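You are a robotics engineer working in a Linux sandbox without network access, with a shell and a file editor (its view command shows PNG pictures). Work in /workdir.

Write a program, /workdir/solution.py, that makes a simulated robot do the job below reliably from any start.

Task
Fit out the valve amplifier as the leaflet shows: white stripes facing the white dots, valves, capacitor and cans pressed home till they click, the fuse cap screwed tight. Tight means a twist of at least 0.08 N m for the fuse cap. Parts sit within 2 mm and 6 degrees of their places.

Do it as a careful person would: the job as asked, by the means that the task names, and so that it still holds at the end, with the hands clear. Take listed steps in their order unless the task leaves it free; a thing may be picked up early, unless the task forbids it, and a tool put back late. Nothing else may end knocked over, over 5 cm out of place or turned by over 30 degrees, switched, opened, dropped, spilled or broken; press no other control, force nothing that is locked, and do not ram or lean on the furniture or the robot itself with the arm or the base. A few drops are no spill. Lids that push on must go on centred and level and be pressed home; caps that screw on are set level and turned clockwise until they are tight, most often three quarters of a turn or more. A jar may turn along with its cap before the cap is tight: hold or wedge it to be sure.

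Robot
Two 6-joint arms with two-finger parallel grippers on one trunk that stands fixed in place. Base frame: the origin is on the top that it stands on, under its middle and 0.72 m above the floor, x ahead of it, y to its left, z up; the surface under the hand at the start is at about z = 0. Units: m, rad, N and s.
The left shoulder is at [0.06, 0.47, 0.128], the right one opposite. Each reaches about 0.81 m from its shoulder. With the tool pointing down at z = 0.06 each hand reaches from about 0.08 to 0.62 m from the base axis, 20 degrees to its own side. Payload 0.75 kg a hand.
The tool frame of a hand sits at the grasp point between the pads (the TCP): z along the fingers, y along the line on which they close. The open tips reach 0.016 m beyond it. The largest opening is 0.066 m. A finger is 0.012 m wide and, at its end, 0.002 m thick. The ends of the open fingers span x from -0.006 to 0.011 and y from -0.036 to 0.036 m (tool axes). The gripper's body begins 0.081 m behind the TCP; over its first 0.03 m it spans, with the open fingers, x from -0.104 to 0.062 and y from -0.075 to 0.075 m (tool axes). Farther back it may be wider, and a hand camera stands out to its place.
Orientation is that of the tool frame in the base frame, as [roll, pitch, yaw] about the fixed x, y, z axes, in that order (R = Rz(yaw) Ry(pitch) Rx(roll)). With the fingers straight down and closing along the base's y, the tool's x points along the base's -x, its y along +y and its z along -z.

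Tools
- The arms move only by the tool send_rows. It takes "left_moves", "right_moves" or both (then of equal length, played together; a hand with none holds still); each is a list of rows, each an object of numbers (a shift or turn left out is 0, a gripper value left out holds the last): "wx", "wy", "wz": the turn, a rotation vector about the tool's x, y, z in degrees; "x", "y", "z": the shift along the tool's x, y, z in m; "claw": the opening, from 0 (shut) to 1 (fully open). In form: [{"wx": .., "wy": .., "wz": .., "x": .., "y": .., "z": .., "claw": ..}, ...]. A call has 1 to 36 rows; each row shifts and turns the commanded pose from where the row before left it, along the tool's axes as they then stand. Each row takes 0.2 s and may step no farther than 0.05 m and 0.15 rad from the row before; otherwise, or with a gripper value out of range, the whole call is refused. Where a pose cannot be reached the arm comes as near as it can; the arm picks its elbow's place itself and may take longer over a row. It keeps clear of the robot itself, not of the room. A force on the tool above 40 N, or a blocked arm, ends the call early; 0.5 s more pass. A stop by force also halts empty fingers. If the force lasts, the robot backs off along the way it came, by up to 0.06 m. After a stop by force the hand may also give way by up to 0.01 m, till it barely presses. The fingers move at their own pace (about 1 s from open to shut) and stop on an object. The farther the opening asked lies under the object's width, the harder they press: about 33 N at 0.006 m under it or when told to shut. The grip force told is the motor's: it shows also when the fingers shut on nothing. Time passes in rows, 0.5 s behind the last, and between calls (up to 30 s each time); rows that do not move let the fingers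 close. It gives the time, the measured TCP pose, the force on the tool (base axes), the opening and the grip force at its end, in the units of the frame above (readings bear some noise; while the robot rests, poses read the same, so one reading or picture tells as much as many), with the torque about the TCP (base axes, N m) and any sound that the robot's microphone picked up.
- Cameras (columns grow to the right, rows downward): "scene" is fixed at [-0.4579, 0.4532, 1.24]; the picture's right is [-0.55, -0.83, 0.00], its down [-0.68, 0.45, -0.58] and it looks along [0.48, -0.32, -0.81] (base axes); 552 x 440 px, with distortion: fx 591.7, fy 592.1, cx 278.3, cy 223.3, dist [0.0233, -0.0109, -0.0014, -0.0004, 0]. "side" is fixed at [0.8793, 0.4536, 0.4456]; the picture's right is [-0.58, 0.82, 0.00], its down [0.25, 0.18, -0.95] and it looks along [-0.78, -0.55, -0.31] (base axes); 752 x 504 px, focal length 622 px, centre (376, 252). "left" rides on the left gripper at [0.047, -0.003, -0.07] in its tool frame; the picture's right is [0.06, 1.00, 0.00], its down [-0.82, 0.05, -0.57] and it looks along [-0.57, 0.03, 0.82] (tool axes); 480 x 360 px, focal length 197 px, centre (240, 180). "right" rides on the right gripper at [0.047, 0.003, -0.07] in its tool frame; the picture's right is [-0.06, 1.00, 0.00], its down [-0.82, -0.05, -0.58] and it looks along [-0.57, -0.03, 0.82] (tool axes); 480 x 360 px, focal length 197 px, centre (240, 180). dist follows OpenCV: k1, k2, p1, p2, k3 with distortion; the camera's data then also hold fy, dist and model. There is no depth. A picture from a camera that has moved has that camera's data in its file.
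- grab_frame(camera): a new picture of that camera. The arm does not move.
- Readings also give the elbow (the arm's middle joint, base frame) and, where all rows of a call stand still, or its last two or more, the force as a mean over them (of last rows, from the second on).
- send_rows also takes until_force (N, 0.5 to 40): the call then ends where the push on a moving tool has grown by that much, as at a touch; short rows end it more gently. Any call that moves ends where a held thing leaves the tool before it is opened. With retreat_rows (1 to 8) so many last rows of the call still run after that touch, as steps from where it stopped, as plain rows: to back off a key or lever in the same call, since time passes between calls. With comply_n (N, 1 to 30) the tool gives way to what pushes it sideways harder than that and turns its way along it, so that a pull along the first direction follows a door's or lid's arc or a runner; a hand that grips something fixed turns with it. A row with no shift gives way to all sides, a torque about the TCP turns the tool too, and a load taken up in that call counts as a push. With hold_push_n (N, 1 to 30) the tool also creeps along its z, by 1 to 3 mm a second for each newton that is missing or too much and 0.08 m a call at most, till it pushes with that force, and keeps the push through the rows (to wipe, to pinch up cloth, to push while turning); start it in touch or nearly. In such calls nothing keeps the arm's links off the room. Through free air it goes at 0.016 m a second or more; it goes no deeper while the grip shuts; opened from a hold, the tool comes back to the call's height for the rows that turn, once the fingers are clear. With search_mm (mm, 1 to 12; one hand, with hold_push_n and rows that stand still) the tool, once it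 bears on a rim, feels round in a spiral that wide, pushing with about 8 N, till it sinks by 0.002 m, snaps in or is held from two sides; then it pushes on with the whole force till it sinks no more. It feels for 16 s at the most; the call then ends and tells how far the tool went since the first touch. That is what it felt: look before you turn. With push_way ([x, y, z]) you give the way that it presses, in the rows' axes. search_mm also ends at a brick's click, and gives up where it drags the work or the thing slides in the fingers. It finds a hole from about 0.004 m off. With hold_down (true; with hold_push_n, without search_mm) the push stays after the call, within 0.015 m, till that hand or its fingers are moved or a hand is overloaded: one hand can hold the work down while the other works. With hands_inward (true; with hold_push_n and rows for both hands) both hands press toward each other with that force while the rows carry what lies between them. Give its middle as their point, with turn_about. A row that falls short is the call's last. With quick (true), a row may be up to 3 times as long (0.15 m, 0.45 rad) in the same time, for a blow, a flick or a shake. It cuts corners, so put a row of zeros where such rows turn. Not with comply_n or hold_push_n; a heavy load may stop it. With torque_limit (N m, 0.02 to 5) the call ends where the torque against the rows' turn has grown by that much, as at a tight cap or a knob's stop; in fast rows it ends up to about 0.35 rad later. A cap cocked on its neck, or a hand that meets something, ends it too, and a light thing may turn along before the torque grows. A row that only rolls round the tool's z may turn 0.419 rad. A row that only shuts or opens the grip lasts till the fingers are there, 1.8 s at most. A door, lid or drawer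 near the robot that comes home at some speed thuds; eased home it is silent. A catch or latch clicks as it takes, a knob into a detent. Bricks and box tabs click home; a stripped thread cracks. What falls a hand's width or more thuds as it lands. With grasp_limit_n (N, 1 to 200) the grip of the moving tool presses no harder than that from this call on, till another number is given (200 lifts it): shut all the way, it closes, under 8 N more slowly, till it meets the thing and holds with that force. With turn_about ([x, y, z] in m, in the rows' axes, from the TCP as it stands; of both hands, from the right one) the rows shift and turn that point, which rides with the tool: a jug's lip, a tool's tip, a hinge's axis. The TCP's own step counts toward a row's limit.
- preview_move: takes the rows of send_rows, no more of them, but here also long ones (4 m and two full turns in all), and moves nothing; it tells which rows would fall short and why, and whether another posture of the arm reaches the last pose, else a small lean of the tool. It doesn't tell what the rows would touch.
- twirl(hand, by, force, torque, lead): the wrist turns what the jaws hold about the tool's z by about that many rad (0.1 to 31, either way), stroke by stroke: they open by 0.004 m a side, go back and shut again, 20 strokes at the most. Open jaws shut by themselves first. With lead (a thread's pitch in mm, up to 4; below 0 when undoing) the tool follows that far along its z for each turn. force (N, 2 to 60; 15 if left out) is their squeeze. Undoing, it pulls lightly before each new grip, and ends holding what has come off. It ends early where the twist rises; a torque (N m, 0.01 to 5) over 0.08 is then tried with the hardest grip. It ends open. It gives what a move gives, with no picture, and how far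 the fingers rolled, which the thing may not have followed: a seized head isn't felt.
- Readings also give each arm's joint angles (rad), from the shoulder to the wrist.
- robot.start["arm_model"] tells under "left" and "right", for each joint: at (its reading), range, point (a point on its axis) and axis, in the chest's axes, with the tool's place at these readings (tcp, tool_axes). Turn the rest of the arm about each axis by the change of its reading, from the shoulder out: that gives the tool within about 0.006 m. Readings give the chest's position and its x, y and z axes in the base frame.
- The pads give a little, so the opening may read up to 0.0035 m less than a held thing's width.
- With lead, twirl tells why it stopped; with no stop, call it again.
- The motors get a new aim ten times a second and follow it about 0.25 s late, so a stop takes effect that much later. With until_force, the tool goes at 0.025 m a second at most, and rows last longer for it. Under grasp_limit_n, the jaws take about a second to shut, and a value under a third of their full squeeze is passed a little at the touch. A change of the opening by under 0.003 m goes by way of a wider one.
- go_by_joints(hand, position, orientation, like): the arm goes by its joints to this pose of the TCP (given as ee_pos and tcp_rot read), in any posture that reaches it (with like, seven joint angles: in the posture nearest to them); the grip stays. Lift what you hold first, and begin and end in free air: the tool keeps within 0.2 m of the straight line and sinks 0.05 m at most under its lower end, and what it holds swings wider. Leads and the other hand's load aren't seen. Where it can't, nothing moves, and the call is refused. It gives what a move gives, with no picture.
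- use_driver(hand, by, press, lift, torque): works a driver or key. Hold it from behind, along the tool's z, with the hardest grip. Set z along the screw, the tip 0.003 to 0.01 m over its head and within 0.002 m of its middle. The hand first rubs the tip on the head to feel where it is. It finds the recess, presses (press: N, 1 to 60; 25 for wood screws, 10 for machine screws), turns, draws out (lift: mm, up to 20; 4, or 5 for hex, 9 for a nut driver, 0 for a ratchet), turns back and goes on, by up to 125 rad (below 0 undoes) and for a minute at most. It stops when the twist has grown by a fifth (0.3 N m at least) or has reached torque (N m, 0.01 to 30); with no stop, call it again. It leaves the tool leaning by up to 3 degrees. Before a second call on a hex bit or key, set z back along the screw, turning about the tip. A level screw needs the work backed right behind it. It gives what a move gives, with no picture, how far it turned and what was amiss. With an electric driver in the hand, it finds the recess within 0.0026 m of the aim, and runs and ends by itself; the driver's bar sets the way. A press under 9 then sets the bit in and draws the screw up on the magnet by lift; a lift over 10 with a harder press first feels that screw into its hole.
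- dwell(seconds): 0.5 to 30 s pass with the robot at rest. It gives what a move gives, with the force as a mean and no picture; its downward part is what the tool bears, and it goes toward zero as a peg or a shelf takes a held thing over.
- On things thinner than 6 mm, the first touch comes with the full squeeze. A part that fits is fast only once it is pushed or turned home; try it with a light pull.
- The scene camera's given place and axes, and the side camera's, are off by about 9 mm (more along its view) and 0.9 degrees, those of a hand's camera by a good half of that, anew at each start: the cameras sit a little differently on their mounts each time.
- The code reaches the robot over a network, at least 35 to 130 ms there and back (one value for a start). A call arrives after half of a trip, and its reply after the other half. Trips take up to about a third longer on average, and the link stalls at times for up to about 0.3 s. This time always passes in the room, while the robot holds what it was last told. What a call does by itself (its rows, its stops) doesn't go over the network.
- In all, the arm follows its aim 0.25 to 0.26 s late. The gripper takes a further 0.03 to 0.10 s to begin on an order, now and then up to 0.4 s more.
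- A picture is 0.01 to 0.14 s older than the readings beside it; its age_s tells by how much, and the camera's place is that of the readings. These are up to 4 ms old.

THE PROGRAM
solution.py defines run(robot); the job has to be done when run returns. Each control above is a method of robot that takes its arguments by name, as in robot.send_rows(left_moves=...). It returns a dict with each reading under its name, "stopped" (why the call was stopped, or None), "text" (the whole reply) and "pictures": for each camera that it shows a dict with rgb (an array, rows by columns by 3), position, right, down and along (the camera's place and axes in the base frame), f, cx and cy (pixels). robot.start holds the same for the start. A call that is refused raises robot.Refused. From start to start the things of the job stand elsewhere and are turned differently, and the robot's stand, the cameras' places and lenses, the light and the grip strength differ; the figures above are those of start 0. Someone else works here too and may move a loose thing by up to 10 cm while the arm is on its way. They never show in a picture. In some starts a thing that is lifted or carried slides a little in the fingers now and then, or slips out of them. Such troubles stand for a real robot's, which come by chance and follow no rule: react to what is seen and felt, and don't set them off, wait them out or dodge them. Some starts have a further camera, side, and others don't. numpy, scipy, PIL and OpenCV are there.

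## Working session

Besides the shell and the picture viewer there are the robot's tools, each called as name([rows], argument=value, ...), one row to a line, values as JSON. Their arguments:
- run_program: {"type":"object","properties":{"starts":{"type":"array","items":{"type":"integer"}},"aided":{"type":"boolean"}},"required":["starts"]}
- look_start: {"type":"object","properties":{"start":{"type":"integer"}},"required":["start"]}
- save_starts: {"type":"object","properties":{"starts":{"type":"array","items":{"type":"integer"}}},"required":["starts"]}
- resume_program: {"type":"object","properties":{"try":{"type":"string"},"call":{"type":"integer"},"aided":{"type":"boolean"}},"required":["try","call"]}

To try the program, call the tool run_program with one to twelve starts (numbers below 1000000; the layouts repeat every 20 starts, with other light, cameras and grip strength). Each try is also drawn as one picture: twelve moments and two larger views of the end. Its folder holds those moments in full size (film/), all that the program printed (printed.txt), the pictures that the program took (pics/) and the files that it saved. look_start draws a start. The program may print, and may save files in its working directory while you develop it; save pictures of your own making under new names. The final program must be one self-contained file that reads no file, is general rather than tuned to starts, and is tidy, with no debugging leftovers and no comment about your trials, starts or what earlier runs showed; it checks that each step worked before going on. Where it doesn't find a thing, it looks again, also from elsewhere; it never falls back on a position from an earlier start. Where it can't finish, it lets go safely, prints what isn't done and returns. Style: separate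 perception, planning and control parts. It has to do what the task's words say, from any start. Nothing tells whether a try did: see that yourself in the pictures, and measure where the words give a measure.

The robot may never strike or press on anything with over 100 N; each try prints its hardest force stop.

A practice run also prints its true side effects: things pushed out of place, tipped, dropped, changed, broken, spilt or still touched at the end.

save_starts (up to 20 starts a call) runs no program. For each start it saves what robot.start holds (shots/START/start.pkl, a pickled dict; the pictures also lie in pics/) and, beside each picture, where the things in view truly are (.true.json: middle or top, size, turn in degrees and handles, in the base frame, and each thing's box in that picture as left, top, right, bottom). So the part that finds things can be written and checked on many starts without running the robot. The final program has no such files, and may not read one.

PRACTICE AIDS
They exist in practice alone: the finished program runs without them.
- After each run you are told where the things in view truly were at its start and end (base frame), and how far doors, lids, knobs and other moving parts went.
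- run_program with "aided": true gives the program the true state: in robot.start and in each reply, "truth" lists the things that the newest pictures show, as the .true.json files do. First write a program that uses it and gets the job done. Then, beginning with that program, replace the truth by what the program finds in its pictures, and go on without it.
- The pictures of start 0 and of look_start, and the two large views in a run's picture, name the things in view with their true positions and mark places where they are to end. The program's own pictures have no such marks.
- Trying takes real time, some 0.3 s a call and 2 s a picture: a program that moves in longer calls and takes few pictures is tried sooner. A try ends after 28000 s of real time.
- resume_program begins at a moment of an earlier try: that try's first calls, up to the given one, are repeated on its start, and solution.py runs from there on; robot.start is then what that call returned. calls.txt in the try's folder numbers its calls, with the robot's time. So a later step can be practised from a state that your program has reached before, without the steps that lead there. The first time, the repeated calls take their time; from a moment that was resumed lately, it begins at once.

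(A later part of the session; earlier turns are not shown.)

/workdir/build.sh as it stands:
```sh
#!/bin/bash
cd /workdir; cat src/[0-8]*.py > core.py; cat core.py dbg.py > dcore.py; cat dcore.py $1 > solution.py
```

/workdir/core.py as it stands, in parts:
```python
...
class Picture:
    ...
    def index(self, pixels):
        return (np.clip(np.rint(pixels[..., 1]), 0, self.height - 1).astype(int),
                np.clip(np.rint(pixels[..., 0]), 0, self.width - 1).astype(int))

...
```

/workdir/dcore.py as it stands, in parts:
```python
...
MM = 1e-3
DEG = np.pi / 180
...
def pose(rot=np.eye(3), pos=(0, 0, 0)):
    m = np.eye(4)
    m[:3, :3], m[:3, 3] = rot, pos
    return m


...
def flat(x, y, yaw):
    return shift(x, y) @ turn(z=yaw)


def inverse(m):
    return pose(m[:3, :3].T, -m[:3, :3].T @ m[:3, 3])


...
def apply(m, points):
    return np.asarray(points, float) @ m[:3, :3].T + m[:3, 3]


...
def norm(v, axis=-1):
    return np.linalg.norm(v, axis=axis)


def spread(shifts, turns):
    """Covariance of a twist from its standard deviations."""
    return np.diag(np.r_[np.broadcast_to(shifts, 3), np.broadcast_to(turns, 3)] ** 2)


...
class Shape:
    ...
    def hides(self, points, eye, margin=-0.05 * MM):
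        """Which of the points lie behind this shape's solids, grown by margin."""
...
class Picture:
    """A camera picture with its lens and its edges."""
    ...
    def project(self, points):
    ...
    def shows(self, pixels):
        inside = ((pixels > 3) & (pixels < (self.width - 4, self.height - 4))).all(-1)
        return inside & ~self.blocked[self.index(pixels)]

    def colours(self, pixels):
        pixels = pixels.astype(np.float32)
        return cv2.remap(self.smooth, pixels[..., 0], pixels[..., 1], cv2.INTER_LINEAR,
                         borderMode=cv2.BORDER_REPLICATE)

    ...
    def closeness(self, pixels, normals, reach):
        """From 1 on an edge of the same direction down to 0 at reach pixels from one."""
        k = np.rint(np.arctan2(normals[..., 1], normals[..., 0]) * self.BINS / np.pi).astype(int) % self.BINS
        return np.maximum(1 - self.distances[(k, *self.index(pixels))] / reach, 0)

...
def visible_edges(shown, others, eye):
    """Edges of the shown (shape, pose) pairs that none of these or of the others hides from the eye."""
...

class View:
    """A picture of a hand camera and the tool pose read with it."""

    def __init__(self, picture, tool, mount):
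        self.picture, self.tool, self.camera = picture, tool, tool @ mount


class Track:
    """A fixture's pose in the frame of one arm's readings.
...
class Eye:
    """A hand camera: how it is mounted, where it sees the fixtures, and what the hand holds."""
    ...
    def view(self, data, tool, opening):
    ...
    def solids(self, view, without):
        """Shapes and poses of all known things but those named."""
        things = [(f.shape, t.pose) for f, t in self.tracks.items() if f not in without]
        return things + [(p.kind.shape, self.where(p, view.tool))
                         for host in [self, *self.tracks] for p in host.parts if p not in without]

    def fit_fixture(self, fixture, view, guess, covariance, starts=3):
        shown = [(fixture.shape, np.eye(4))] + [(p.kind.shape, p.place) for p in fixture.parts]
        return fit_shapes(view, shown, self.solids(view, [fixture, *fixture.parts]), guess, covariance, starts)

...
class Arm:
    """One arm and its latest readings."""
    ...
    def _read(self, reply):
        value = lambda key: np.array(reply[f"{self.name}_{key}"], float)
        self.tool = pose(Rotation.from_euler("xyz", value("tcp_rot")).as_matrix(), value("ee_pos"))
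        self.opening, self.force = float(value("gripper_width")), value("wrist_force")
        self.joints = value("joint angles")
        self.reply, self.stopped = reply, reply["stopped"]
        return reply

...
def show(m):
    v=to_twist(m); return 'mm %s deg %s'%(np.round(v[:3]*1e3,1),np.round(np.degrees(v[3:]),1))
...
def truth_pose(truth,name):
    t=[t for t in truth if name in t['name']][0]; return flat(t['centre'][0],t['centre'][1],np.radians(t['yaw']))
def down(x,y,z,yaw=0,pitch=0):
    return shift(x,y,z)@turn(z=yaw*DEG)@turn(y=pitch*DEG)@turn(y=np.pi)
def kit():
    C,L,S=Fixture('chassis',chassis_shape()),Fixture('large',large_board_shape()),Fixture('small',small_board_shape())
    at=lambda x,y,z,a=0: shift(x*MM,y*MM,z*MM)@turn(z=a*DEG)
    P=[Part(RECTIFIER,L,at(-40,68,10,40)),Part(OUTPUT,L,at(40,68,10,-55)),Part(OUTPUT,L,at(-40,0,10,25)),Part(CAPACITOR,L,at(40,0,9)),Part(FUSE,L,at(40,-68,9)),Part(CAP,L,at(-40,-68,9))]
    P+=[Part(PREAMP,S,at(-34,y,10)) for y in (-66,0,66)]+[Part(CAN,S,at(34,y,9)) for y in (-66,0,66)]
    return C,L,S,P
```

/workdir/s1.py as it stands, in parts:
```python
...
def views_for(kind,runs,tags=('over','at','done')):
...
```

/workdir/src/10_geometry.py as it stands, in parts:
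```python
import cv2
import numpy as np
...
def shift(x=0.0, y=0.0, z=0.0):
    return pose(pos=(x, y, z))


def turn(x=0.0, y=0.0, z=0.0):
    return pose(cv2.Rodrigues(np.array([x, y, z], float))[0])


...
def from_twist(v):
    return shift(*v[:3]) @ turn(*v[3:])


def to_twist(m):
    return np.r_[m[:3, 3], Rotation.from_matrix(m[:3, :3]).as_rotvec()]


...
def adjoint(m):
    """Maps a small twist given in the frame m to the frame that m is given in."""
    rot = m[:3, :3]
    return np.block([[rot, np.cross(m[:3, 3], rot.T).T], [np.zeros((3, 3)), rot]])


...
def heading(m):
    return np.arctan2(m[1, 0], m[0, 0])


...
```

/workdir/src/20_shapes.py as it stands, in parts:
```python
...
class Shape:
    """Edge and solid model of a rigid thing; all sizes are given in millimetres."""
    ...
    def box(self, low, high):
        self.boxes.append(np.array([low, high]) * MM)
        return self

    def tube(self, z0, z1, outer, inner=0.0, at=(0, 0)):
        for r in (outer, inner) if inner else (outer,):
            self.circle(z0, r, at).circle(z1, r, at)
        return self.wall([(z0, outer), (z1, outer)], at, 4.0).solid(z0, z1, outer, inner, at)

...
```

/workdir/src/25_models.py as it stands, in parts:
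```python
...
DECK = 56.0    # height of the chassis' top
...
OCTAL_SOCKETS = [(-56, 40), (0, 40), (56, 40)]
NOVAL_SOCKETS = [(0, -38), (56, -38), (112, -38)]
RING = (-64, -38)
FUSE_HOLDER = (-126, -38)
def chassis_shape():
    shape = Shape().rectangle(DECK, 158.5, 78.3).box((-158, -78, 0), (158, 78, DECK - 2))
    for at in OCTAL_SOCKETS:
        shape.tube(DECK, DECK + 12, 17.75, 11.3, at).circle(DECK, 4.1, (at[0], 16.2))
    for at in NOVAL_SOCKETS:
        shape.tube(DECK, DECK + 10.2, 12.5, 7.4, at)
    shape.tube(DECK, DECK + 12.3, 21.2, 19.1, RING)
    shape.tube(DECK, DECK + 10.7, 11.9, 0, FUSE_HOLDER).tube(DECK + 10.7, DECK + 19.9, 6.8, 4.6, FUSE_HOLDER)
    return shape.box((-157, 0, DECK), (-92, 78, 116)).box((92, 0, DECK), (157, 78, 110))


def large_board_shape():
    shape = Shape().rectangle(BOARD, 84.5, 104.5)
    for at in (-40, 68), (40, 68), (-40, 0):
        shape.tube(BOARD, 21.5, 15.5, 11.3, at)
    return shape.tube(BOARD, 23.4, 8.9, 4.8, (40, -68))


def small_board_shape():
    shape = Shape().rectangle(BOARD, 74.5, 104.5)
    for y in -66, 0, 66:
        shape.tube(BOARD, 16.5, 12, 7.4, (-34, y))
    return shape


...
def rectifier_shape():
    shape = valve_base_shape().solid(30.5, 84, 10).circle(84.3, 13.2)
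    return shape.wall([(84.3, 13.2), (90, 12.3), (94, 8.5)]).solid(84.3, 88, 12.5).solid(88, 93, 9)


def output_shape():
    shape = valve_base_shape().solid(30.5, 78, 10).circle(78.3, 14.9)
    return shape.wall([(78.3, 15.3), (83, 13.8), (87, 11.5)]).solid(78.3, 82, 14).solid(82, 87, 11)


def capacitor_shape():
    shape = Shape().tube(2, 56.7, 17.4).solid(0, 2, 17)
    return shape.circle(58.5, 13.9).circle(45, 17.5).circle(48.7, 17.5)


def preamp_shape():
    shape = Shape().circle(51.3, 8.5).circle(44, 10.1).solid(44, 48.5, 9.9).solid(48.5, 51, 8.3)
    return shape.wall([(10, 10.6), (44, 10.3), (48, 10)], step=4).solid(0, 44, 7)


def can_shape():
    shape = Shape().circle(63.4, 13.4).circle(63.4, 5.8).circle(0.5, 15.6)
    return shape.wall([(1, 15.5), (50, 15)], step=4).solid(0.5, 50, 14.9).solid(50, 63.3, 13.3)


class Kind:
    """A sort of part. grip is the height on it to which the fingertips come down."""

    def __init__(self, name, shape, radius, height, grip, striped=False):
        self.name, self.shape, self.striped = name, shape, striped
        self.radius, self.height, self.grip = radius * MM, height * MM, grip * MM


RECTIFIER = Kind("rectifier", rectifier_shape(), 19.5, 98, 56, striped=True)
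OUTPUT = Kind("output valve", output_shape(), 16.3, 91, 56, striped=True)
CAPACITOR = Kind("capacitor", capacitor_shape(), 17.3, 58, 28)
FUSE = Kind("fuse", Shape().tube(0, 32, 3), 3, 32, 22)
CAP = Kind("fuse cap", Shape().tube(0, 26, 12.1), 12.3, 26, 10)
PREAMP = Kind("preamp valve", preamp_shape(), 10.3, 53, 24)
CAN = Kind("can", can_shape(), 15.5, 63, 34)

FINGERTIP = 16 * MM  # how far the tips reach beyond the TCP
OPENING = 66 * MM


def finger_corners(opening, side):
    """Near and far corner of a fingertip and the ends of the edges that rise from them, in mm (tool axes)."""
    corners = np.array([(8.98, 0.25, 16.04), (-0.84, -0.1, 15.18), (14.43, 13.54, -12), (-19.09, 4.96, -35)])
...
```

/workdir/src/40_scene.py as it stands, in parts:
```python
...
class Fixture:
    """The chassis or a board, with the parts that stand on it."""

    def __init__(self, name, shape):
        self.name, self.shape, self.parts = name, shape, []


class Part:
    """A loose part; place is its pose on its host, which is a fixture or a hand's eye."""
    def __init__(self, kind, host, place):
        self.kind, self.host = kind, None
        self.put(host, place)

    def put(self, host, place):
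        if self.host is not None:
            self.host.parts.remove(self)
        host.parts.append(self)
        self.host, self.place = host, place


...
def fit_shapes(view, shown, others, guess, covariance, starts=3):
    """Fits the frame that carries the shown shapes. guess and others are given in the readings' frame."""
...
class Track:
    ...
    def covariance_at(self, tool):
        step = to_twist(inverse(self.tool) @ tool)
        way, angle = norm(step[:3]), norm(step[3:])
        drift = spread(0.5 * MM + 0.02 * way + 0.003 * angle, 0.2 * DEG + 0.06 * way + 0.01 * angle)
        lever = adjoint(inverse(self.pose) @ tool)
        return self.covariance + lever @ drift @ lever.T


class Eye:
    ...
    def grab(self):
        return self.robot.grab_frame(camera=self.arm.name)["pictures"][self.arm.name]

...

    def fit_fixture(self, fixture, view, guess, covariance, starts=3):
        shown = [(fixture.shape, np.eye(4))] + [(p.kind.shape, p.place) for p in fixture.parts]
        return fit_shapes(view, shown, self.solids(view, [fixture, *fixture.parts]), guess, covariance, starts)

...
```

```bash
cd /workdir; python3 - <<'E'
s=open('src/40_scene.py').read()
s=s.replace('''class View:
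''','''def search_plane(view, shown, plane, extent, step, turns=(0.0,), keep=4):
    """The likeliest distinct poses of the shown shapes, slid by up to extent along a plane and turned."""
    picture, to_camera = view.picture, inverse(view.camera) @ plane
    eye = inverse(to_camera)[:3, 3]
    grid = lambda ticks: np.array([(x, y, 0.0) for x in ticks for y in ticks])
    offsets, tiles = grid((np.arange(16) - 7.5) * step), int(np.ceil(extent / (16 * step) - 0.5))
    blur = 2 + step * picture.focal[0] / norm(eye)
    found = []
    for centre in grid(np.arange(-tiles, tiles + 1) * 16 * step):
        points, tangents = visible_edges(shown, [], eye - centre)
        n = 1 + len(points) // 130
        for angle in turns:
            where = to_camera @ flat(*centre[:2], angle)
            seen = apply(where, points[::n])
            normals = picture.normals(seen, tangents[::n] @ where[:3, :3].T)
            seen = seen + (offsets @ to_camera[:3, :3].T)[:, None]
            pixels = picture.project(seen)
            merit = ((picture.closeness(pixels, normals, blur) - 0.25) * picture.shows(pixels)).mean(1)
            found.append((merit.max(), *(centre + offsets[merit.argmax()])[:2], angle))
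    best = []
    for _, x, y, angle in sorted(found, reverse=True):
        if len(best) < keep and all(np.hypot(x - a, y - b) > 5 * step for a, b, _ in best):
            best.append((x, y, angle))
    return [plane @ flat(*place) for place in best]


def find_stripe(view, where, others):
    """By how much a valve's stripe is turned from its frame's -y, and the stripe's contrast."""
    angles = np.arange(-180, 180) * DEG
    outward = np.c_[np.sin(angles), -np.cos(angles), 0 * angles]
    points = apply(where, outward * 16.6 * MM + np.outer(np.linspace(15, 26, 5), (0, 0, MM))[:, None])
    pixels = view.picture.project(apply(inverse(view.camera), points))
    eye = view.camera[:3, 3]
    towards = apply(inverse(where), eye) * (1, 1, 0)
    seen = (outward @ towards > 18 * MM + 0.1 * norm(towards)) & view.picture.shows(pixels).all(0)
    for shape, other in others:
        seen &= ~shape.hides(apply(inverse(other), points[2]), apply(inverse(other), eye))
    white = np.median(view.picture.colours(pixels).min(2), 0)
    around = lambda values, low, high: np.mean([np.roll(values, -k) for k in range(low, high + 1)], 0)
    middle, left, right = around(white, -5, 5), around(white, -19, -12), around(white, 12, 19)
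    contrast = np.minimum(middle - left, middle - right) / (middle + 15) * (around(seen, -17, 17) == 1)
    k = contrast.argmax()
    band = np.roll(white, 15 - k)[:31]
    floor = np.r_[np.full(15, left[k]), np.full(16, right[k])]
    weight = np.clip(((band - floor) / np.maximum(middle[k] - floor, 1) - 0.25) * 2, 0, 1) + 1e-9
    return angles[k] + weight @ np.arange(-15, 16) * DEG / weight.sum(), contrast[k]


class View:
''')
open('src/40_scene.py','w').write(s)
E
./build.sh /dev/null; cat > t2.py <<'E'
from dcore import *
from s1 import views_for
mounts={c['name']:c['C'] for c in pickle.load(open('f3.pkl','rb'))}
for n in (1,6,12):
    s,Lg=pickle.load(open(f'runs/005_start{n}/log.pkl','rb'))
    class R: start=s
    for h in ('left','right'):
        C,L,S,P=kit(); arm=Arm(R,h); eye=Eye(R,arm); eye.mount=mounts[n,h]; G=[l for l in Lg if l['h']==h and l['g'] is not None and l['tag']=='far']
        for l in G[1::2]+G[-1:]:
            arm._read(l['r']); v=eye.view(l['g'],arm.tool,arm.opening); eye.tracks={}
            F,nm=(C,'chassis') if abs(arm.tool[1,3])<0.2 else (L,'large v') if h=='left' else (S,'small v')
            t=time.time(); shown=[(F.shape,np.eye(4))]+[(p.kind.shape,p.place) for p in F.parts]
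            c=search_plane(v,shown,flat(*(arm.tool[:2,3]),-90*DEG),.14,4*MM,np.arange(-30,31,3)*DEG); t1=time.time()-t
            fits=[eye.fit_fixture(F,v,X,spread([7e-3,7e-3,10e-3],[3*DEG,3*DEG,2*DEG])) for X in c]; X=truth_pose(s['truth'],nm)
            print(n,h,F.name,'%.1fs'%t1,['%.2f/%d@%.0f'%(f.support,f.count,norm(f.pose[:3,3]-X[:3,3])*1e3) for f in fits],end=' ')
            if F is L:
                eye.tracks[L]=Track(fits[0].pose,fits[0].covariance,v.tool)
                print(['%.1f(%.2f)'%(a/DEG,c) for p in P[:3] for a,c in [find_stripe(v,eye.where(p),eye.solids(v,[p]))]],end='')
            print()
for k in ('rectifier','output valve'):
    print([ '%s %.1f(%.2f)'%(t,a/DEG,c) for v,X,t in views_for(k,['007_start0','008_start0'],('over','at','lifted','high','low','done')) for a,c in [find_stripe(v,X,[])]])
E
python3 t2.py
```

```text
1 left chassis 5.2s ['0.82/405@9', '0.38/627@56', '0.31/612@105', '0.29/450@54'] 
1 left chassis 4.5s ['0.80/600@8', '0.46/816@59', '0.36/852@116', '0.33/709@131'] 
1 left large 7.4s ['0.80/594@7', '0.36/552@76', '0.37/422@66', '0.25/577@100'] ['-180.0(-0.00)', '0.6(0.08)', '-0.2(0.48)']
1 left large 5.1s ['0.81/667@6', '0.38/680@73', '0.27/475@66', '0.29/676@95'] ['-0.3(0.61)', '48.4(0.01)', '-0.1(0.41)']
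1 left large 4.9s ['0.81/667@6', '0.38/680@73', '0.27/475@66', '0.29/676@95'] ['-0.3(0.61)', '48.4(0.01)', '-0.1(0.41)']
1 right chassis 4.4s ['0.83/778@6', '0.49/846@51', '0.51/602@60', '0.23/471@175'] 
1 right chassis 5.0s ['0.79/450@8', '0.43/667@52', '0.29/839@106', '0.57/287@62'] 
1 right small 5.0s ['0.77/704@5', '0.56/694@65', '0.60/544@67', '0.38/683@131'] 
1 right small 4.6s ['0.76/650@5', '0.57/716@62', '0.40/648@71', '0.31/711@114'] 
1 right small 4.9s ['0.76/650@5', '0.57/716@62', '0.40/648@71', '0.31/711@114'] 
6 left chassis 5.3s ['0.81/468@6', '0.44/653@50', '0.33/670@105', '0.30/631@179'] 
6 left chassis 4.9s ['0.78/602@4', '0.41/817@53', '0.32/844@110', '0.23/629@185'] 
6 left large 4.9s ['0.78/594@3', '0.37/561@70', '0.33/410@69', '0.28/491@91'] ['0.4(0.48)', '-0.8(0.23)', '0.2(0.25)']
6 left large 4.7s ['0.77/655@2', '0.34/667@70', '0.34/398@67', '0.28/681@67'] ['0.4(0.50)', '-172.5(0.00)', '-0.2(0.37)']
6 left large 4.8s ['0.77/655@2', '0.34/667@70', '0.34/398@67', '0.28/681@67'] ['0.4(0.50)', '-172.5(0.00)', '-0.2(0.37)']
6 right chassis 4.4s ['0.82/776@12', '0.50/653@67', '0.38/750@100', '0.47/849@45'] 
6 right chassis 4.7s ['0.85/418@13', '0.48/629@44', '0.25/837@97', '0.25/874@169'] 
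6 right small 4.4s ['0.84/672@11', '0.53/669@70', '0.66/498@64', '0.36/709@136'] 
6 right small 4.3s ['0.79/701@10', '0.52/702@70', '0.46/708@63', '0.30/712@111'] 
6 right small 4.3s ['0.79/701@10', '0.52/702@70', '0.46/708@63', '0.30/712@111'] 
12 left chassis 4.9s ['0.77/473@8', '0.39/683@64', '0.32/770@119', '0.27/494@28'] 
12 left chassis 6.3s ['0.80/611@9', '0.43/810@64', '0.35/822@119', '0.36/438@47'] 
12 left large 4.5s ['0.78/633@11', '0.34/517@59', '0.32/449@78', '0.31/475@88'] ['-185.4(-0.00)', '2.4(0.10)', '-0.4(0.44)']
12 left large 6.8s ['0.79/656@10', '0.36/640@60', '0.35/555@78', '0.28/463@79'] ['0.5(0.49)', '3.1(0.01)', '-0.3(0.43)']
12 left large 5.4s ['0.79/656@10', '0.36/640@60', '0.35/555@78', '0.28/463@79'] ['0.5(0.49)', '3.1(0.01)', '-0.3(0.43)']
12 right chassis 5.7s ['0.83/812@11', '0.52/819@64', '0.48/656@48', '0.40/646@121'] 
12 right chassis 6.0s ['0.83/485@8', '0.44/688@60', '0.34/776@115', '0.24/649@80'] 
12 right small 4.8s ['0.80/693@11', '0.55/697@56', '0.62/524@77', '0.39/699@122'] 
12 right small 4.5s ['0.82/669@12', '0.56/710@54', '0.46/666@78', '0.29/688@122'] 
12 right small 4.7s ['0.82/669@12', '0.56/710@54', '0.46/666@78', '0.29/688@122'] 
['over 0.7(0.40)', 'at -0.1(0.42)', 'lifted -0.3(0.46)', 'high 0.3(0.20)', 'low 0.2(0.25)', 'done 0.4(0.24)', 'over 0.1(0.41)', 'at 0.4(0.44)', 'lifted 0.1(0.48)', 'high 0.1(0.24)', 'low 0.2(0.24)', 'done 0.1(0.26)']
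['over -0.8(0.21)', 'at -1.4(0.40)', 'lifted -0.2(0.39)', 'high 0.4(0.18)', 'low 0.2(0.22)', 'done -1.0(0.31)', 'over -2.1(0.27)', 'at -1.2(0.42)', 'lifted -1.0(0.41)', 'high -2.2(0.11)', 'low -1.2(0.27)', 'done -2.1(0.22)', 'over -0.4(0.21)', 'at -0.7(0.24)', 'lifted -1.7(0.23)', 'high -2.7(0.19)', 'low -1.6(0.27)', 'done 0.3(0.29)']
```

```bash
cd /workdir; python3 - <<'E'
import pickle
s,L=pickle.load(open('runs/008_start0/log.pkl','rb'))
for l in L:
    if 'heard' in l['r']['text']:
        print([k for k in l['r'] if not k.startswith(('right_','left_'))], l['r'].get('heard')); print(l['r']['text'][-900:]); break
from dcore import *
l=L[40]; pic=Picture(l['d']); T=pose(Rotation.from_euler('xyz',l['r']['left_tcp_rot']).as_matrix(),l['r']['left_ee_pos']); Cm=inverse(l['track'])@T@l['mount']
def back(px,py,axis,val):
    x,y=px-600+180,py+80; u=np.array([(959-x+.5)/2-.5,(719-y+.5)/2-.5]); d=Cm[:3,:3]@np.r_[(u-pic.centre)/pic.focal,1]; return np.round((Cm[:3,3]+d*(val*MM-Cm[axis,3])/d[axis])*1e3,1)
b=back(900,243,2,56); print('bell foot',b,back(855,238,2,56),'bell top',back(900,100,1,b[1]),'core foot',back(843,212,2,56),'core top',back(900,65,2,116),back(900,30,2,116))
E
```

```text
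['stopped', 'text', 'clock', "left joints allow a turn about the tool's z of", 'the left tool went since the first touch', 'chest position', 'chest axes', 'heard', 'stopped in row 8 (left hand)', 'truth', 'pictures'] snap
13]
left_torque: [-0.11, -0.04, 0.0]
left_gripper_width: 0.0373
left_grip_force: 32.9
left_joint angles: [1.206, 0.365, 0.0, 1.4, -0.038, 1.351, 1.072]
left_elbow: [0.1175, 0.319, 0.3856]
right_ee_pos: [0.2539, -0.2752, 0.2148]
right_tcp_rot: [-3.127, -0.361, 3.138]
right_wrist_force: [0.7, 1.1, 1.1]
right_mean force: [1.17, 0.88, 0.01]
right_torque: [-0.08, 0.16, 0.02]
right_gripper_width: 0.02
right_grip_force: 0.2
right_joint angles: [0.641, -0.091, 0.0, 1.765, 0.208, 1.766, 0.651]
right_elbow: [0.0875, -0.453, 0.4361]
left joints allow a turn about the tool's z of: [4.014, -1.92]
the left tool went since the first touch: [0.0012, 0.0006, -0.0008]
chest position: [0.0001, 0.0002, 0.1278]
chest axes: [[1.0, 0.0, 0.0], [0.0, 1.0, 0.0], [0.0, 0.0, 1.0]]
heard: snap
stopped in row 8 (left hand): it sank and bears again, or is held from two sides; the commanded pose is now the measured one
bell foot [-128.9   11.    56. ] [-146.4   12.6   56. ] bell top [-128.5   11.   112.8] core foot [-153.2   26.6   56. ] core top [-129.3   23.6  116. ] [-130.8   46.6  116. ]
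```

```bash
cd /workdir; python3 - <<'E'
s=open('src/25_models.py').read()
s=s.replace("shape.box((-157, 0, DECK), (-92, 78, 116)).box((92, 0, DECK), (157, 78, 110))","shape.box((-157, 9, DECK), (-95, 70, 116)).box((95, 9, DECK), (157, 70, 110))")
a=s.index('class Kind'); b=s.index('FINGERTIP =')
s=s[:a]+'''class Kind:
    """A sort of part. The fingertips come down to the height grip, where it is width wide."""

    def __init__(self, name, shape, radius, height, grip, width, striped=False):
        self.name, self.shape, self.striped = name, shape, striped
        self.radius, self.height, self.grip, self.width = radius * MM, height * MM, grip * MM, width * MM


RECTIFIER = Kind("rectifier", rectifier_shape(), 19.5, 98, 58, 38, striped=True)
OUTPUT = Kind("output valve", output_shape(), 16.5, 91, 58, 30, striped=True)
CAPACITOR = Kind("capacitor", capacitor_shape(), 17.5, 58, 34, 35)
FUSE = Kind("fuse", Shape().tube(0, 32.3, 3), 3, 32, 23, 6)
CAP = Kind("fuse cap", Shape().tube(0, 26.3, 12.1), 12.5, 26, 13, 25)
PREAMP = Kind("preamp valve", preamp_shape(), 10.5, 53, 28, 21)
CAN = Kind("can", can_shape(), 15.5, 63, 40, 31)

# What each board is packed with: kind and the place of its foot.
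LARGE_BOARD_KIT = [(RECTIFIER, (-40, 68, 10)), (OUTPUT, (40, 68, 10)), (OUTPUT, (-40, 0, 10)),
                   (CAPACITOR, (40, 0, 9)), (FUSE, (40, -68, 9)), (CAP, (-40, -68, 9))]
SMALL_BOARD_KIT = [(kind, (x, y, z)) for kind, x, z in ((PREAMP, -34, 10), (CAN, 34, 9)) for y in (-66, 0, 66)]

'''+s[b:]
open('src/25_models.py','w').write(s)

s=open('src/20_shapes.py').read()
s=s.rstrip()+'''

    def top_near(self, points, reach):
        """Height of the tallest solid within reach of the points, as seen from above."""
        flat_points = points[:, :2]
        tops = [z1 for x, y, _, z1, outer, _ in self.tubes if norm(flat_points - (x, y)).min() < outer + reach]
        tops += [high[2] for low, high in self.boxes
                 if norm(flat_points - np.clip(flat_points, low[:2], high[:2])).min() < reach]
        return max(tops, default=0.0)


'''
open('src/20_shapes.py','w').write(s)

s=open('src/40_scene.py').read()
s=s.replace('''    def __init__(self, name, shape):
        self.name, self.shape, self.parts = name, shape, []
''','''    def __init__(self, name, shape, kit=()):
        self.name, self.shape, self.parts = name, shape, []
        for kind, foot in kit:
            Part(kind, self, shift(*np.array(foot) * MM))

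    def shown(self):
        return [(self.shape, np.eye(4))] + [(part.kind.shape, part.place) for part in self.parts]
''')
s=s.replace('''        self.kind, self.host = kind, None
''','''        self.kind, self.host = kind, None
        self.stripe_contrast = 0.0  # how plainly its stripe was seen when the place was turned to it
''')
a=s.index('    def fit_fixture(')
s=s[:a]+'''    def _fit_fixture(self, fixture, view, guess, covariance):
        return fit_shapes(view, fixture.shown(), self.solids(view, [fixture, *fixture.parts]), guess, covariance)

    def _fit_part(self, part, view, guess, covariance):
        return fit_shapes(view, [(part.kind.shape, np.eye(4))], self.solids(view, [part]), guess, covariance)

    def find(self, fixture, view):
        """Searches the table under the hand for a fixture that roughly faces the robot."""
        plane = flat(*view.tool[:2, 3], -90 * DEG)
        guesses = search_plane(view, fixture.shown(), plane, 0.15, 4 * MM, np.arange(-36, 37, 3) * DEG, keep=3)
        covariance = spread([7 * MM, 7 * MM, 10 * MM], [3 * DEG, 3 * DEG, 2 * DEG])
        fit = max((self._fit_fixture(fixture, view, guess, covariance) for guess in guesses),
                  key=lambda fit: (fit.support - 0.3) * fit.count)
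        return self._accept(fixture, view, fit, 0.52, 350)

    def follow(self, fixture, view):
        """Brings a fixture's track up to date; False if it isn't where it was."""
        track = self.tracks[fixture]
        return self._accept(fixture, view, self._fit_fixture(fixture, view, track.pose, track.covariance_at(view.tool)),
                            0.42, 100)

    def _accept(self, fixture, view, fit, support, count):
        if fit.support < support or fit.count < count:
            return False
        self.tracks[fixture] = Track(fit.pose, fit.covariance, view.tool)
        return True

    def _settle(self, part, view, fit, support):
        if fit.support < support:
            return False
        part.place = part.place @ inverse(self.where(part, view.tool)) @ fit.pose
        return True

    def check_standing(self, part, view):
        """Refines the place of a part that stands on a fixture; False if it isn't there."""
        covariance = spread([1.5 * MM, 1.5 * MM, 0], 0)
        return self._settle(part, view, self._fit_part(part, view, self.where(part), covariance), 0.42)

    def check_held(self, part, view):
        """Measures how a part sits between the pads, in whose plane it can slide and swing."""
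        where = self.where(part, view.tool)
        lever = adjoint(inverse(where) @ view.tool @ shift(z=FINGERTIP - 5 * MM))
        fits = []
        for play in 1, 4:
            covariance = spread([play * 1.2 * MM, 0.5 * MM, play * 1.5 * MM], [0.7 * DEG, play * 2 * DEG, 0])
            fits.append(self._fit_part(part, view, where, lever @ covariance @ lever.T))
            if fits[0].support > 0.65:
                break
        return self._settle(part, view, max(fits, key=lambda fit: fit.support), 0.4)

    def check_stripe(self, part, view):
        """Turns a valve's frame to its stripe if this view shows it about as plainly as any before."""
        angle, contrast = find_stripe(view, self.where(part, view.tool), self.solids(view, [part]))
        if contrast > max(0.15, 0.6 * part.stripe_contrast):
            part.place = part.place @ turn(z=angle)
            part.stripe_contrast = contrast


'''
open('src/40_scene.py','w').write(s)
E
cat > src/50_plan.py <<'E'
# ---------------------------------------------------------------------------
# Planning: the leaflet's steps, grasps, routes and the choice of hand.
# ---------------------------------------------------------------------------

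class Seat:
    """A place for a part on the chassis, given in millimetres.

    The part's foot ends foot above the deck. On its way there it has to pass the heights in gates, the
    lowest of which is the rim that it enters. push is the force that takes it home, in newtons.
    """

    def __init__(self, label, kind, at, foot, gates, push, clicks):
        self.label, self.kind, self.push, self.clicks = label, kind, push, clicks
        self.place = shift(at[0] * MM, at[1] * MM, (DECK + foot) * MM)
        self.gates = [(gate - foot) * MM for gate in gates]


def leaflet():
    """The seats in the order in which the leaflet fills them."""
    row = list(zip(("left", "middle", "right"), NOVAL_SOCKETS))
    return [Seat("rectifier", RECTIFIER, OCTAL_SOCKETS[0], 1, [12], 12, True),
            Seat("middle output valve", OUTPUT, OCTAL_SOCKETS[1], 1, [12], 12, True),
            Seat("right output valve", OUTPUT, OCTAL_SOCKETS[2], 1, [12], 12, True),
            Seat("capacitor", CAPACITOR, RING, 0, [12.3], 16, True),
            Seat("fuse", FUSE, FUSE_HOLDER, 0, [20], 4, False),
            Seat("fuse cap", CAP, FUSE_HOLDER, 13, [32, 20], 4, False),
            *[Seat(side + " preamp valve", PREAMP, at, 3.3, [10.2], 12, True) for side, at in row],
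            *[Seat(side + " can", CAN, at, 0, [56.5, 10.2], 12, True) for side, at in row]]


def waiting_places(kind):
    """Free spots on the deck where a valve can stand while it changes hands."""
    return [Seat("waiting " + kind.name, kind, at, 0, [gate], 2, False)
            for at, gate in ((RING, 12.3), ((-24, -12), 3), ((28, -12), 3))]


def pointing_down(x, y, z, pitch=0.0):
    return shift(x, y, z) @ turn(y=np.pi + pitch)


def grasp(kind):
    """The tool's pose on a part: from above, with the camera on the stripe's side."""
    centring = 0 if kind is CAP else 2 * MM  # the pads' middle; the cap has to turn about the tool's axis
    return pose(np.array([[0, -1, 0], [-1, 0, 0], [0, 0, -1.0]]), (0, centring, kind.grip + FINGERTIP))


def clearing(kind):
    """How far the hand rises from its grasp till the fingertips are over the part."""
    return kind.height - kind.grip + 14 * MM


def survey_poses(x, y):
    """Poses from which to look for a fixture: over a spot, then from around it."""
    return [pointing_down(x + dx, y + dy, z, 20 * DEG)
            for dx, dy, z in ((0, 0, 0.23), (0, -0.07, 0.25), (0, 0.07, 0.25), (-0.05, 0, 0.21), (0.03, 0, 0.28))]


class Workspace:
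    """How far an arm has to stretch with its tool pointing down."""

    def __init__(self, start, name):
        model = start["arm_model"][name]
        shoulder, elbow, wrist = (np.array(model["point"][k]) for k in (1, 3, 5))
        self.shoulder = shoulder + start["chest position"]
        self.length = norm(elbow - shoulder) + norm(wrist - elbow)
        self.hand = norm(np.array(model["tcp"]) - wrist)

    def stretch(self, tool):
        return norm(tool[:3, 3] + (0, 0, self.hand) - self.shoulder) / self.length

    def outward(self, tool):
        way = (tool[:3, 3] - self.shoulder) * (1, 1, 0)
        return way / norm(way)


def clear_height(eye, start, end):
    """The lowest height of the TCP at which the hand and its load pass over all between two poses."""
    path = np.linspace(start[:3, 3], end[:3, 3], 40)
    bulges = [(55 * MM, FINGERTIP), (75 * MM, FINGERTIP - 45 * MM)]  # radius and depth under the TCP
    bulges += [(part.kind.radius + 14 * MM, part.place[2, 3]) for part in eye.parts]
    height = 0.0
    for fixture, track in eye.tracks.items():
        points = apply(inverse(track.pose), path)
        floor = np.max(path[:, 2] - points[:, 2])
        for radius, depth in bulges:
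            tops = [fixture.shape.top_near(points, radius)]
            tops += [part.place[2, 3] + part.kind.height for part in fixture.parts
                     if norm(points[:, :2] - part.place[:2, 3]).min() < radius + part.kind.radius]
            height = max(height, floor + max(tops) + depth)
    return height + 18 * MM


def route(eye, stops):
    """Waypoints that join tool poses by rising, crossing at a clear height and coming down."""
    lifted = lambda where, z: shift(z=z - where[2, 3]) @ where
    waypoints = []
    for start, end in zip(stops, stops[1:]):
        height = max(clear_height(eye, start, end), min(start[2, 3], end[2, 3]))
        waypoints += [lifted(start, max(height, start[2, 3])), lifted(end, max(height, end[2, 3]))]
    return waypoints + [stops[-1]]


E
rm -f src/50_arm.py; cat > src/60_arm.py <<'E'
# ---------------------------------------------------------------------------
# Control: moving one arm by its readings.
# ---------------------------------------------------------------------------

class Trouble(Exception):
    """A step didn't go as it should."""


class Arm:
    """One arm, its latest readings and the sounds heard while it moved."""

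    def __init__(self, robot, name):
        self.robot, self.name = robot, name
        self.workspace = Workspace(robot.start, name)
        self.sounds = []
        self._read(robot.start)

    def _read(self, reply):
        value = lambda key: np.array(reply[f"{self.name}_{key}"], float)
        self.tool = pose(Rotation.from_euler("xyz", value("tcp_rot")).as_matrix(), value("ee_pos"))
        self.opening, self.twist = float(value("gripper_width")), float(value("torque") @ -self.tool[:3, 2])
        self.stopped = reply["stopped"]
        self.sounds += re.findall("[a-z]+", str(reply.get("heard", "")))

    def send(self, rows, **options):
        self._read(self.robot.send_rows(**{self.name + "_moves": rows}, **options))

    @staticmethod
    def _rows(start, end, stride):
        """Rows that lead straight from one pose to another."""
        way = to_twist(inverse(start) @ end)
        count = int(np.ceil(max(norm(way[:3]) / stride, norm(way[3:]) / 0.14) - 1e-3))
        poses = [from_twist(way * k) for k in np.linspace(0, 1, count + 1)]
        steps = [to_twist(inverse(a) @ b) for a, b in zip(poses, poses[1:])]
        return [dict(zip(("x", "y", "z", "wx", "wy", "wz"), np.r_[s[:3], s[3:] / DEG].tolist())) for s in steps]

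    def move(self, *targets, stride=0.03, opening=None):
        """Goes from the pose read through the targets, resting a moment at each."""
        path = [self.tool, *targets]
        rows = [row for a, b in zip(path, path[1:]) for row in self._rows(a, b, stride) + [{}]]
        if opening is not None:
            rows[0]["claw"] = min(opening / OPENING, 1.0)
        for k in range(0, len(rows), 36):
            self.send(rows[k:k + 36])
            if self.stopped:
                raise Trouble(self.stopped)

    def settle(self, target, sideways, vertical, tries, stride=0.015):
        """Moves and corrects till the reading is near the target; soft joints stop short at first."""
        for _ in range(tries):
            error = to_twist(inverse(self.tool) @ target)
            level = abs(error[2]) < vertical
            if level and norm(error[:2]) < sideways and norm(error[3:]) < 1.2 * DEG:
                return
            self.move(target @ shift(z=-error[2] * level), stride=stride)

    def rise(self, target):
        """Goes up after a descent, first taking up the joints' slack, which would swing the tool inward."""
        slack = shift(*self.workspace.outward(self.tool) * 2.5 * MM + (0, 0, 6 * MM))
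        self.move(slack @ self.tool, slack @ target, stride=0.012)

    def grip(self, opening):
        self.send([{"claw": min(opening / OPENING, 1.0)}])

    def press(self, force):
        self.send([{}] * 8, hold_push_n=force)

    def seek(self, force):
        """Pushes down, feeling round for the hole if the load lands on its rim."""
        self.send([{}] * 8, hold_push_n=force, search_mm=4)

    def roll(self, angle, step, **options):
        """Turns the tool about its axis; positive is clockwise from above."""
        count = min(int(np.ceil(abs(angle) / step)), 35)
        self.send([{"wz": angle / count / DEG} for _ in range(count)] + [{}], **options)


E
sed -i 's/^import cv2/import re\n\nimport cv2/' src/10_geometry.py
cat > src/70_job.py <<'E'
# ---------------------------------------------------------------------------
# The job: each hand's skills, and the leaflet's steps with their checks.
# ---------------------------------------------------------------------------

class Hand:
    """An arm with its camera, and what the two can do together."""

    def __init__(self, robot, name, chassis, board):
        self.arm = Arm(robot, name)
        self.eye = Eye(robot, self.arm)
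        self.chassis, self.board = chassis, board
        self.side = 1 if name == "left" else -1

    def travel(self, *stops, opening=None):
        self.arm.move(*route(self.eye, [self.arm.tool, *stops]), opening=opening)

    def rest(self):
        """Makes room for the other hand."""
        self.travel(pointing_down(0.25, 0.3 * self.side, 0.21))

    def calibrate(self):
        shots = []
        for k, where in enumerate(survey_poses(0.28, 0.28 * self.side)):
            self.travel(where, opening=(66, 30, 48)[k % 3] * MM)
            self.arm.grip((66, 30, 48)[k % 3] * MM)
            shots.append((self.eye.grab(), self.arm.opening))
            if k >= 2 and self.eye.calibrate(shots) > 0.55:
                return
        raise Trouble(f"the {self.arm.name} camera doesn't show the fingers")

    def find(self, fixture):
        """Looks for a fixture from above: where it was last seen, else on its side of the table."""
        if fixture in self.eye.tracks:
            x, y = self.eye.tracks[fixture].pose[:2, 3] + (0.05, 0)
        else:
            x, y = (0.26, 0) if fixture is self.chassis else (0.29, 0.27 * self.side)
        if fixture is self.chassis:
            y = 0.06 * self.side
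        for where in survey_poses(min(x, 0.3), y):
            self.travel(where, opening=OPENING)
            view = self.eye.look()
            if self.eye.find(fixture, view):
                for part in fixture.parts:
                    if part.kind.striped and not part.stripe_contrast:
                        self.eye.check_stripe(part, view)
                return
        raise Trouble(f"the {fixture.name} can't be found")

    def look(self, fixture):
        view = self.eye.look()
        if not self.eye.follow(fixture, view):
            raise Trouble(f"the {fixture.name} isn't where it was")
        return view

    def look_at(self, part):
        view = self.look(part.host)
        if not self.eye.check_standing(part, view):
            raise Trouble(f"the {part.kind.name} isn't where it was")
        if part.kind.striped:
            self.eye.check_stripe(part, view)

    def look_at_load(self, part):
        view = self.look(self.chassis)
        if not self.holds(part) or not self.eye.check_held(part, view):
            raise Trouble(f"the {part.kind.name} isn't in the fingers as it should be")

    def holds(self, part):
        return abs(self.arm.opening + 1.5 * MM - part.kind.width) < 3 * MM

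    def over(self, part, height, yaw=0.0):
        """The tool's pose that height above its grasp on a standing part."""
        return self.eye.where(part) @ shift(z=height) @ turn(z=yaw) @ grasp(part.kind)

    def take_hold(self, part):
        kind, above = part.kind, clearing(part.kind)
        self.travel(self.over(part, above + 8 * MM), opening=kind.width + 18 * MM)
        self.look_at(part)
        for yaw in -70, 70, -140, 140:
            if kind.striped and not part.stripe_contrast:
                self.arm.move(self.over(part, above + 8 * MM, yaw * DEG))
                self.look_at(part)
        if kind.striped and not part.stripe_contrast:
            raise Trouble(f"the stripe of the {kind.name} can't be seen")
        self.arm.settle(self.over(part, above), 3 * MM, 12 * MM, 2, stride=0.03)
        self.arm.move(self.over(part, 2 * MM), stride=0.015)
        self.look_at(part)
        self.arm.settle(self.over(part, 0), 1.1 * MM, 1.8 * MM, 5)
        self.arm.grip(0)
        self.arm.send([{}])
        if not self.holds(part):
            raise Trouble(f"the fingers missed the {kind.name}")
        place = inverse(self.arm.tool) @ self.eye.where(part)
        part.put(self.eye, shift(y=-apply(place, (0, 0, kind.grip))[1]) @ place)

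    def pick(self, part):
        self.take_hold(part)
        self.arm.rise(self.arm.tool @ shift(z=-22 * MM))

    def seating(self, part, seat, height):
        """The tool's pose that holds the part that height above its seat."""
        return self.eye.tracks[self.chassis].pose @ seat.place @ shift(z=height) @ inverse(part.place)

    def height_over(self, part, seat):
        return (inverse(self.eye.tracks[self.chassis].pose @ seat.place) @ self.eye.where(part))[2, 3]

    def carry(self, part, seat):
        """Brings the part over its seat; to the back row it goes from the front."""
        end = self.seating(part, seat, seat.gates[0] + 22 * MM)
        front = shift(*self.eye.tracks[self.chassis].pose[:3, 1] * -70 * MM) @ end
        self.travel(*[front] * int(seat.place[1, 3] > 0), end)
        self.look_at_load(part)

    def insert(self, part, seat):
        """Threads the part through its gates and pushes it home."""
        for _ in range(4):
            for gate in seat.gates:
                self.arm.settle(self.seating(part, seat, gate + 10 * MM), 2 * MM, 4 * MM, 3)
                self.look_at_load(part)
                self.arm.settle(self.seating(part, seat, gate + 5 * MM), 1.1 * MM, 3 * MM, 5)
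            self.arm.sounds.clear()
            if seat.push > 2:
                self.arm.seek(seat.push)
            else:
                self.arm.press(seat.push)
            if "snap" in self.arm.sounds:
                return
            self.look_at_load(part)
            if self.height_over(part, seat) < 3 * MM:
                if not seat.clicks:
                    return
                self.arm.press(seat.push + 6)
                if "snap" in self.arm.sounds:
                    return
            self.arm.rise(self.seating(part, seat, seat.gates[0] + 12 * MM))
        raise Trouble(f"the {seat.label} doesn't go in")

    def release(self, part, seat):
        kind = part.kind
        self.arm.grip(kind.width + 15 * MM)
        place = inverse(self.eye.tracks[self.chassis].pose) @ self.arm.tool @ part.place
        part.put(self.chassis, seat.place @ turn(z=heading(place)))
        self.arm.rise(self.over(part, clearing(kind) + 3 * MM))

    def screw(self, part, seat):
        """Turns the cap clockwise, stroke by stroke, till it is tight."""
        for stroke in range(14):
            self.arm.roll((75 if stroke == 0 else 150) * DEG, 0.2, torque_limit=0.12, hold_push_n=3)
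            print("stroke", stroke, self.arm.twist, self.arm.stopped, self.arm.sounds, self.arm.opening)
            if self.arm.stopped:
                break
            self.arm.grip(part.kind.width + 9 * MM)
            self.arm.roll(-150 * DEG, 0.4)
            self.look(self.chassis)
            self.arm.settle(self.eye.tracks[self.chassis].pose @ seat.place @ turn(z=75 * DEG) @ grasp(part.kind), 1.1 * MM, 2 * MM, 4)
            self.arm.grip(0)


class Job:
    """Fits out the amplifier."""

    def __init__(self, robot):
        self.chassis = Fixture("chassis", chassis_shape())
        self.left = Hand(robot, "left", self.chassis, Fixture("large board", large_board_shape(), LARGE_BOARD_KIT))
        self.right = Hand(robot, "right", self.chassis, Fixture("small board", small_board_shape(), SMALL_BOARD_KIT))
        self.active = None

    def use(self, hand):
        if self.active not in (None, hand):
            self.active.rest()
        self.active = hand
        return hand

    def survey(self):
        self.left.rest()
        for hand in self.right, self.left:
            self.use(hand).calibrate()
            hand.find(self.chassis)
            hand.find(hand.board)

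    def stretch(self, hand, seat):
        above = shift(z=clearing(seat.kind)) @ grasp(seat.kind)
        return hand.arm.workspace.stretch(hand.eye.tracks[self.chassis].pose @ seat.place @ above)

    def transfer(self, hand, part, seat):
        self.use(hand).pick(part)
        hand.carry(part, seat)
        hand.insert(part, seat)
        if part.kind is CAP:
            hand.screw(part, seat)
        hand.release(part, seat)
        hand.look_at(part)

    def fill(self, seat):
        hand, part = next((hand, part) for hand in (self.left, self.right)
                          for part in hand.board.parts if part.kind is seat.kind)
        other = self.right if hand is self.left else self.left
        if self.stretch(hand, seat) > max(0.96, self.stretch(other, seat)):
            spot = min(waiting_places(part.kind), key=lambda s: max(self.stretch(hand, s), self.stretch(other, s)))
            self.transfer(hand, part, spot)
            hand = other
        self.transfer(hand, part, seat)

    def run(self):
        self.survey()
        for seat in leaflet():
            self.fill(seat)
        self.active.rest()


E
cat > tail.py <<'E'
LOG=[]; STATE={}
def instrument():
    def wrap_(cls,name,after):
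        f=getattr(cls,name)
        def g(self,*a,**k):
            out=f(self,*a,**k); after(self,out,*a,**k); return out
        setattr(cls,name,g)
    def before(cls,name,fn):
        f=getattr(cls,name)
        def g(self,*a,**k):
            fn(self,*a,**k); return f(self,*a,**k)
        setattr(cls,name,g)
    def read(self,out,reply):
        self.reply=reply; STATE['t']=reply['clock']; STATE['n']=STATE.get('n',0)+1
        if reply['stopped'] or reply.get('heard'): print('   ! t%.0f'%reply['clock'],self.name,(reply['stopped'] or '')[:130],'heard:',reply.get('heard'),'F',reply[self.name+'_wrist_force'],'w %.1f'%(self.opening*1e3),reply.get('the %s tool went since the first touch'%self.name,''))
    wrap_(Arm,'_read',read)
    def grabbed(self,out): STATE['d']=out; STATE['k']=len(LOG); LOG.append(dict(h=self.arm.name,d=out,r={k:v for k,v in self.arm.reply.items() if k!='pictures'},mount=self.mount,tag=STATE.get('tag'),kind=None))
    wrap_(Eye,'grab',grabbed)
    wrap_(Eye,'calibrate',lambda s,o,*a: print('calib %.2f'%o,show(inverse(s.given_mount)@s.mount)))
    def ff(s,f,F,v,g,c):
        print('  [%d] t%.0f %s %.2f/%d %s'%(STATE['k'],STATE['t'],F.name,f.support,f.count,show(inverse(g)@f.pose))); LOG[-1].update(track=f.pose,F=F.name,parts=[(p.kind.name,p.place) for p in F.parts],support=f.support)
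    wrap_(Eye,'_fit_fixture',ff)
    def fp(s,f,p,v,g,c):
        print('      %s %s %.2f/%d %s'%(p.kind.name,'held' if p.host is s else 'stands',f.support,f.count,show(inverse(g)@f.pose))); LOG[-1].update(kind=p.kind.name,part=f.pose,held=p.host is s,psupport=f.support)
    wrap_(Eye,'_fit_part',fp)
    fs=globals()['find_stripe']
    def fs2(*a):
        o=fs(*a); print('      stripe %.1f (%.2f)'%(o[0]/DEG,o[1])); return o
    globals()['find_stripe']=fs2
    for n in ('take_hold','carry','insert','screw','release'):
        before(Hand,n,lambda s,p,*a,n=n,**k: (STATE.update(tag=n),print('== t%.0f'%STATE['t'],s.arm.name,n,a[0].label if a and hasattr(a[0],'label') else p.kind.name)))
    def sk(s,o,*a):
        for hand in STATE['hands']:
            if hand.arm is s and hand.eye.parts and hand.chassis in hand.eye.tracks: print('      foot',show(inverse(hand.eye.tracks[hand.chassis].pose)@hand.eye.where(hand.eye.parts[0])))
    before(Arm,'seek',lambda s,*a: sk(s,None)); wrap_(Arm,'seek',sk); wrap_(Arm,'press',sk)
    wrap_(Job,'__init__',lambda s,o,*a: STATE.update(hands=(s.left,s.right)))
def run(robot):
    instrument()
    try: Job(robot).run(); print('FINISHED')
    except Trouble as e: print('TROUBLE',e)
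    finally: pickle.dump((robot.start,LOG),open('log.pkl','wb'))
E
./build.sh tail.py; python3 -c "import solution"
```

```text
(no output)
```

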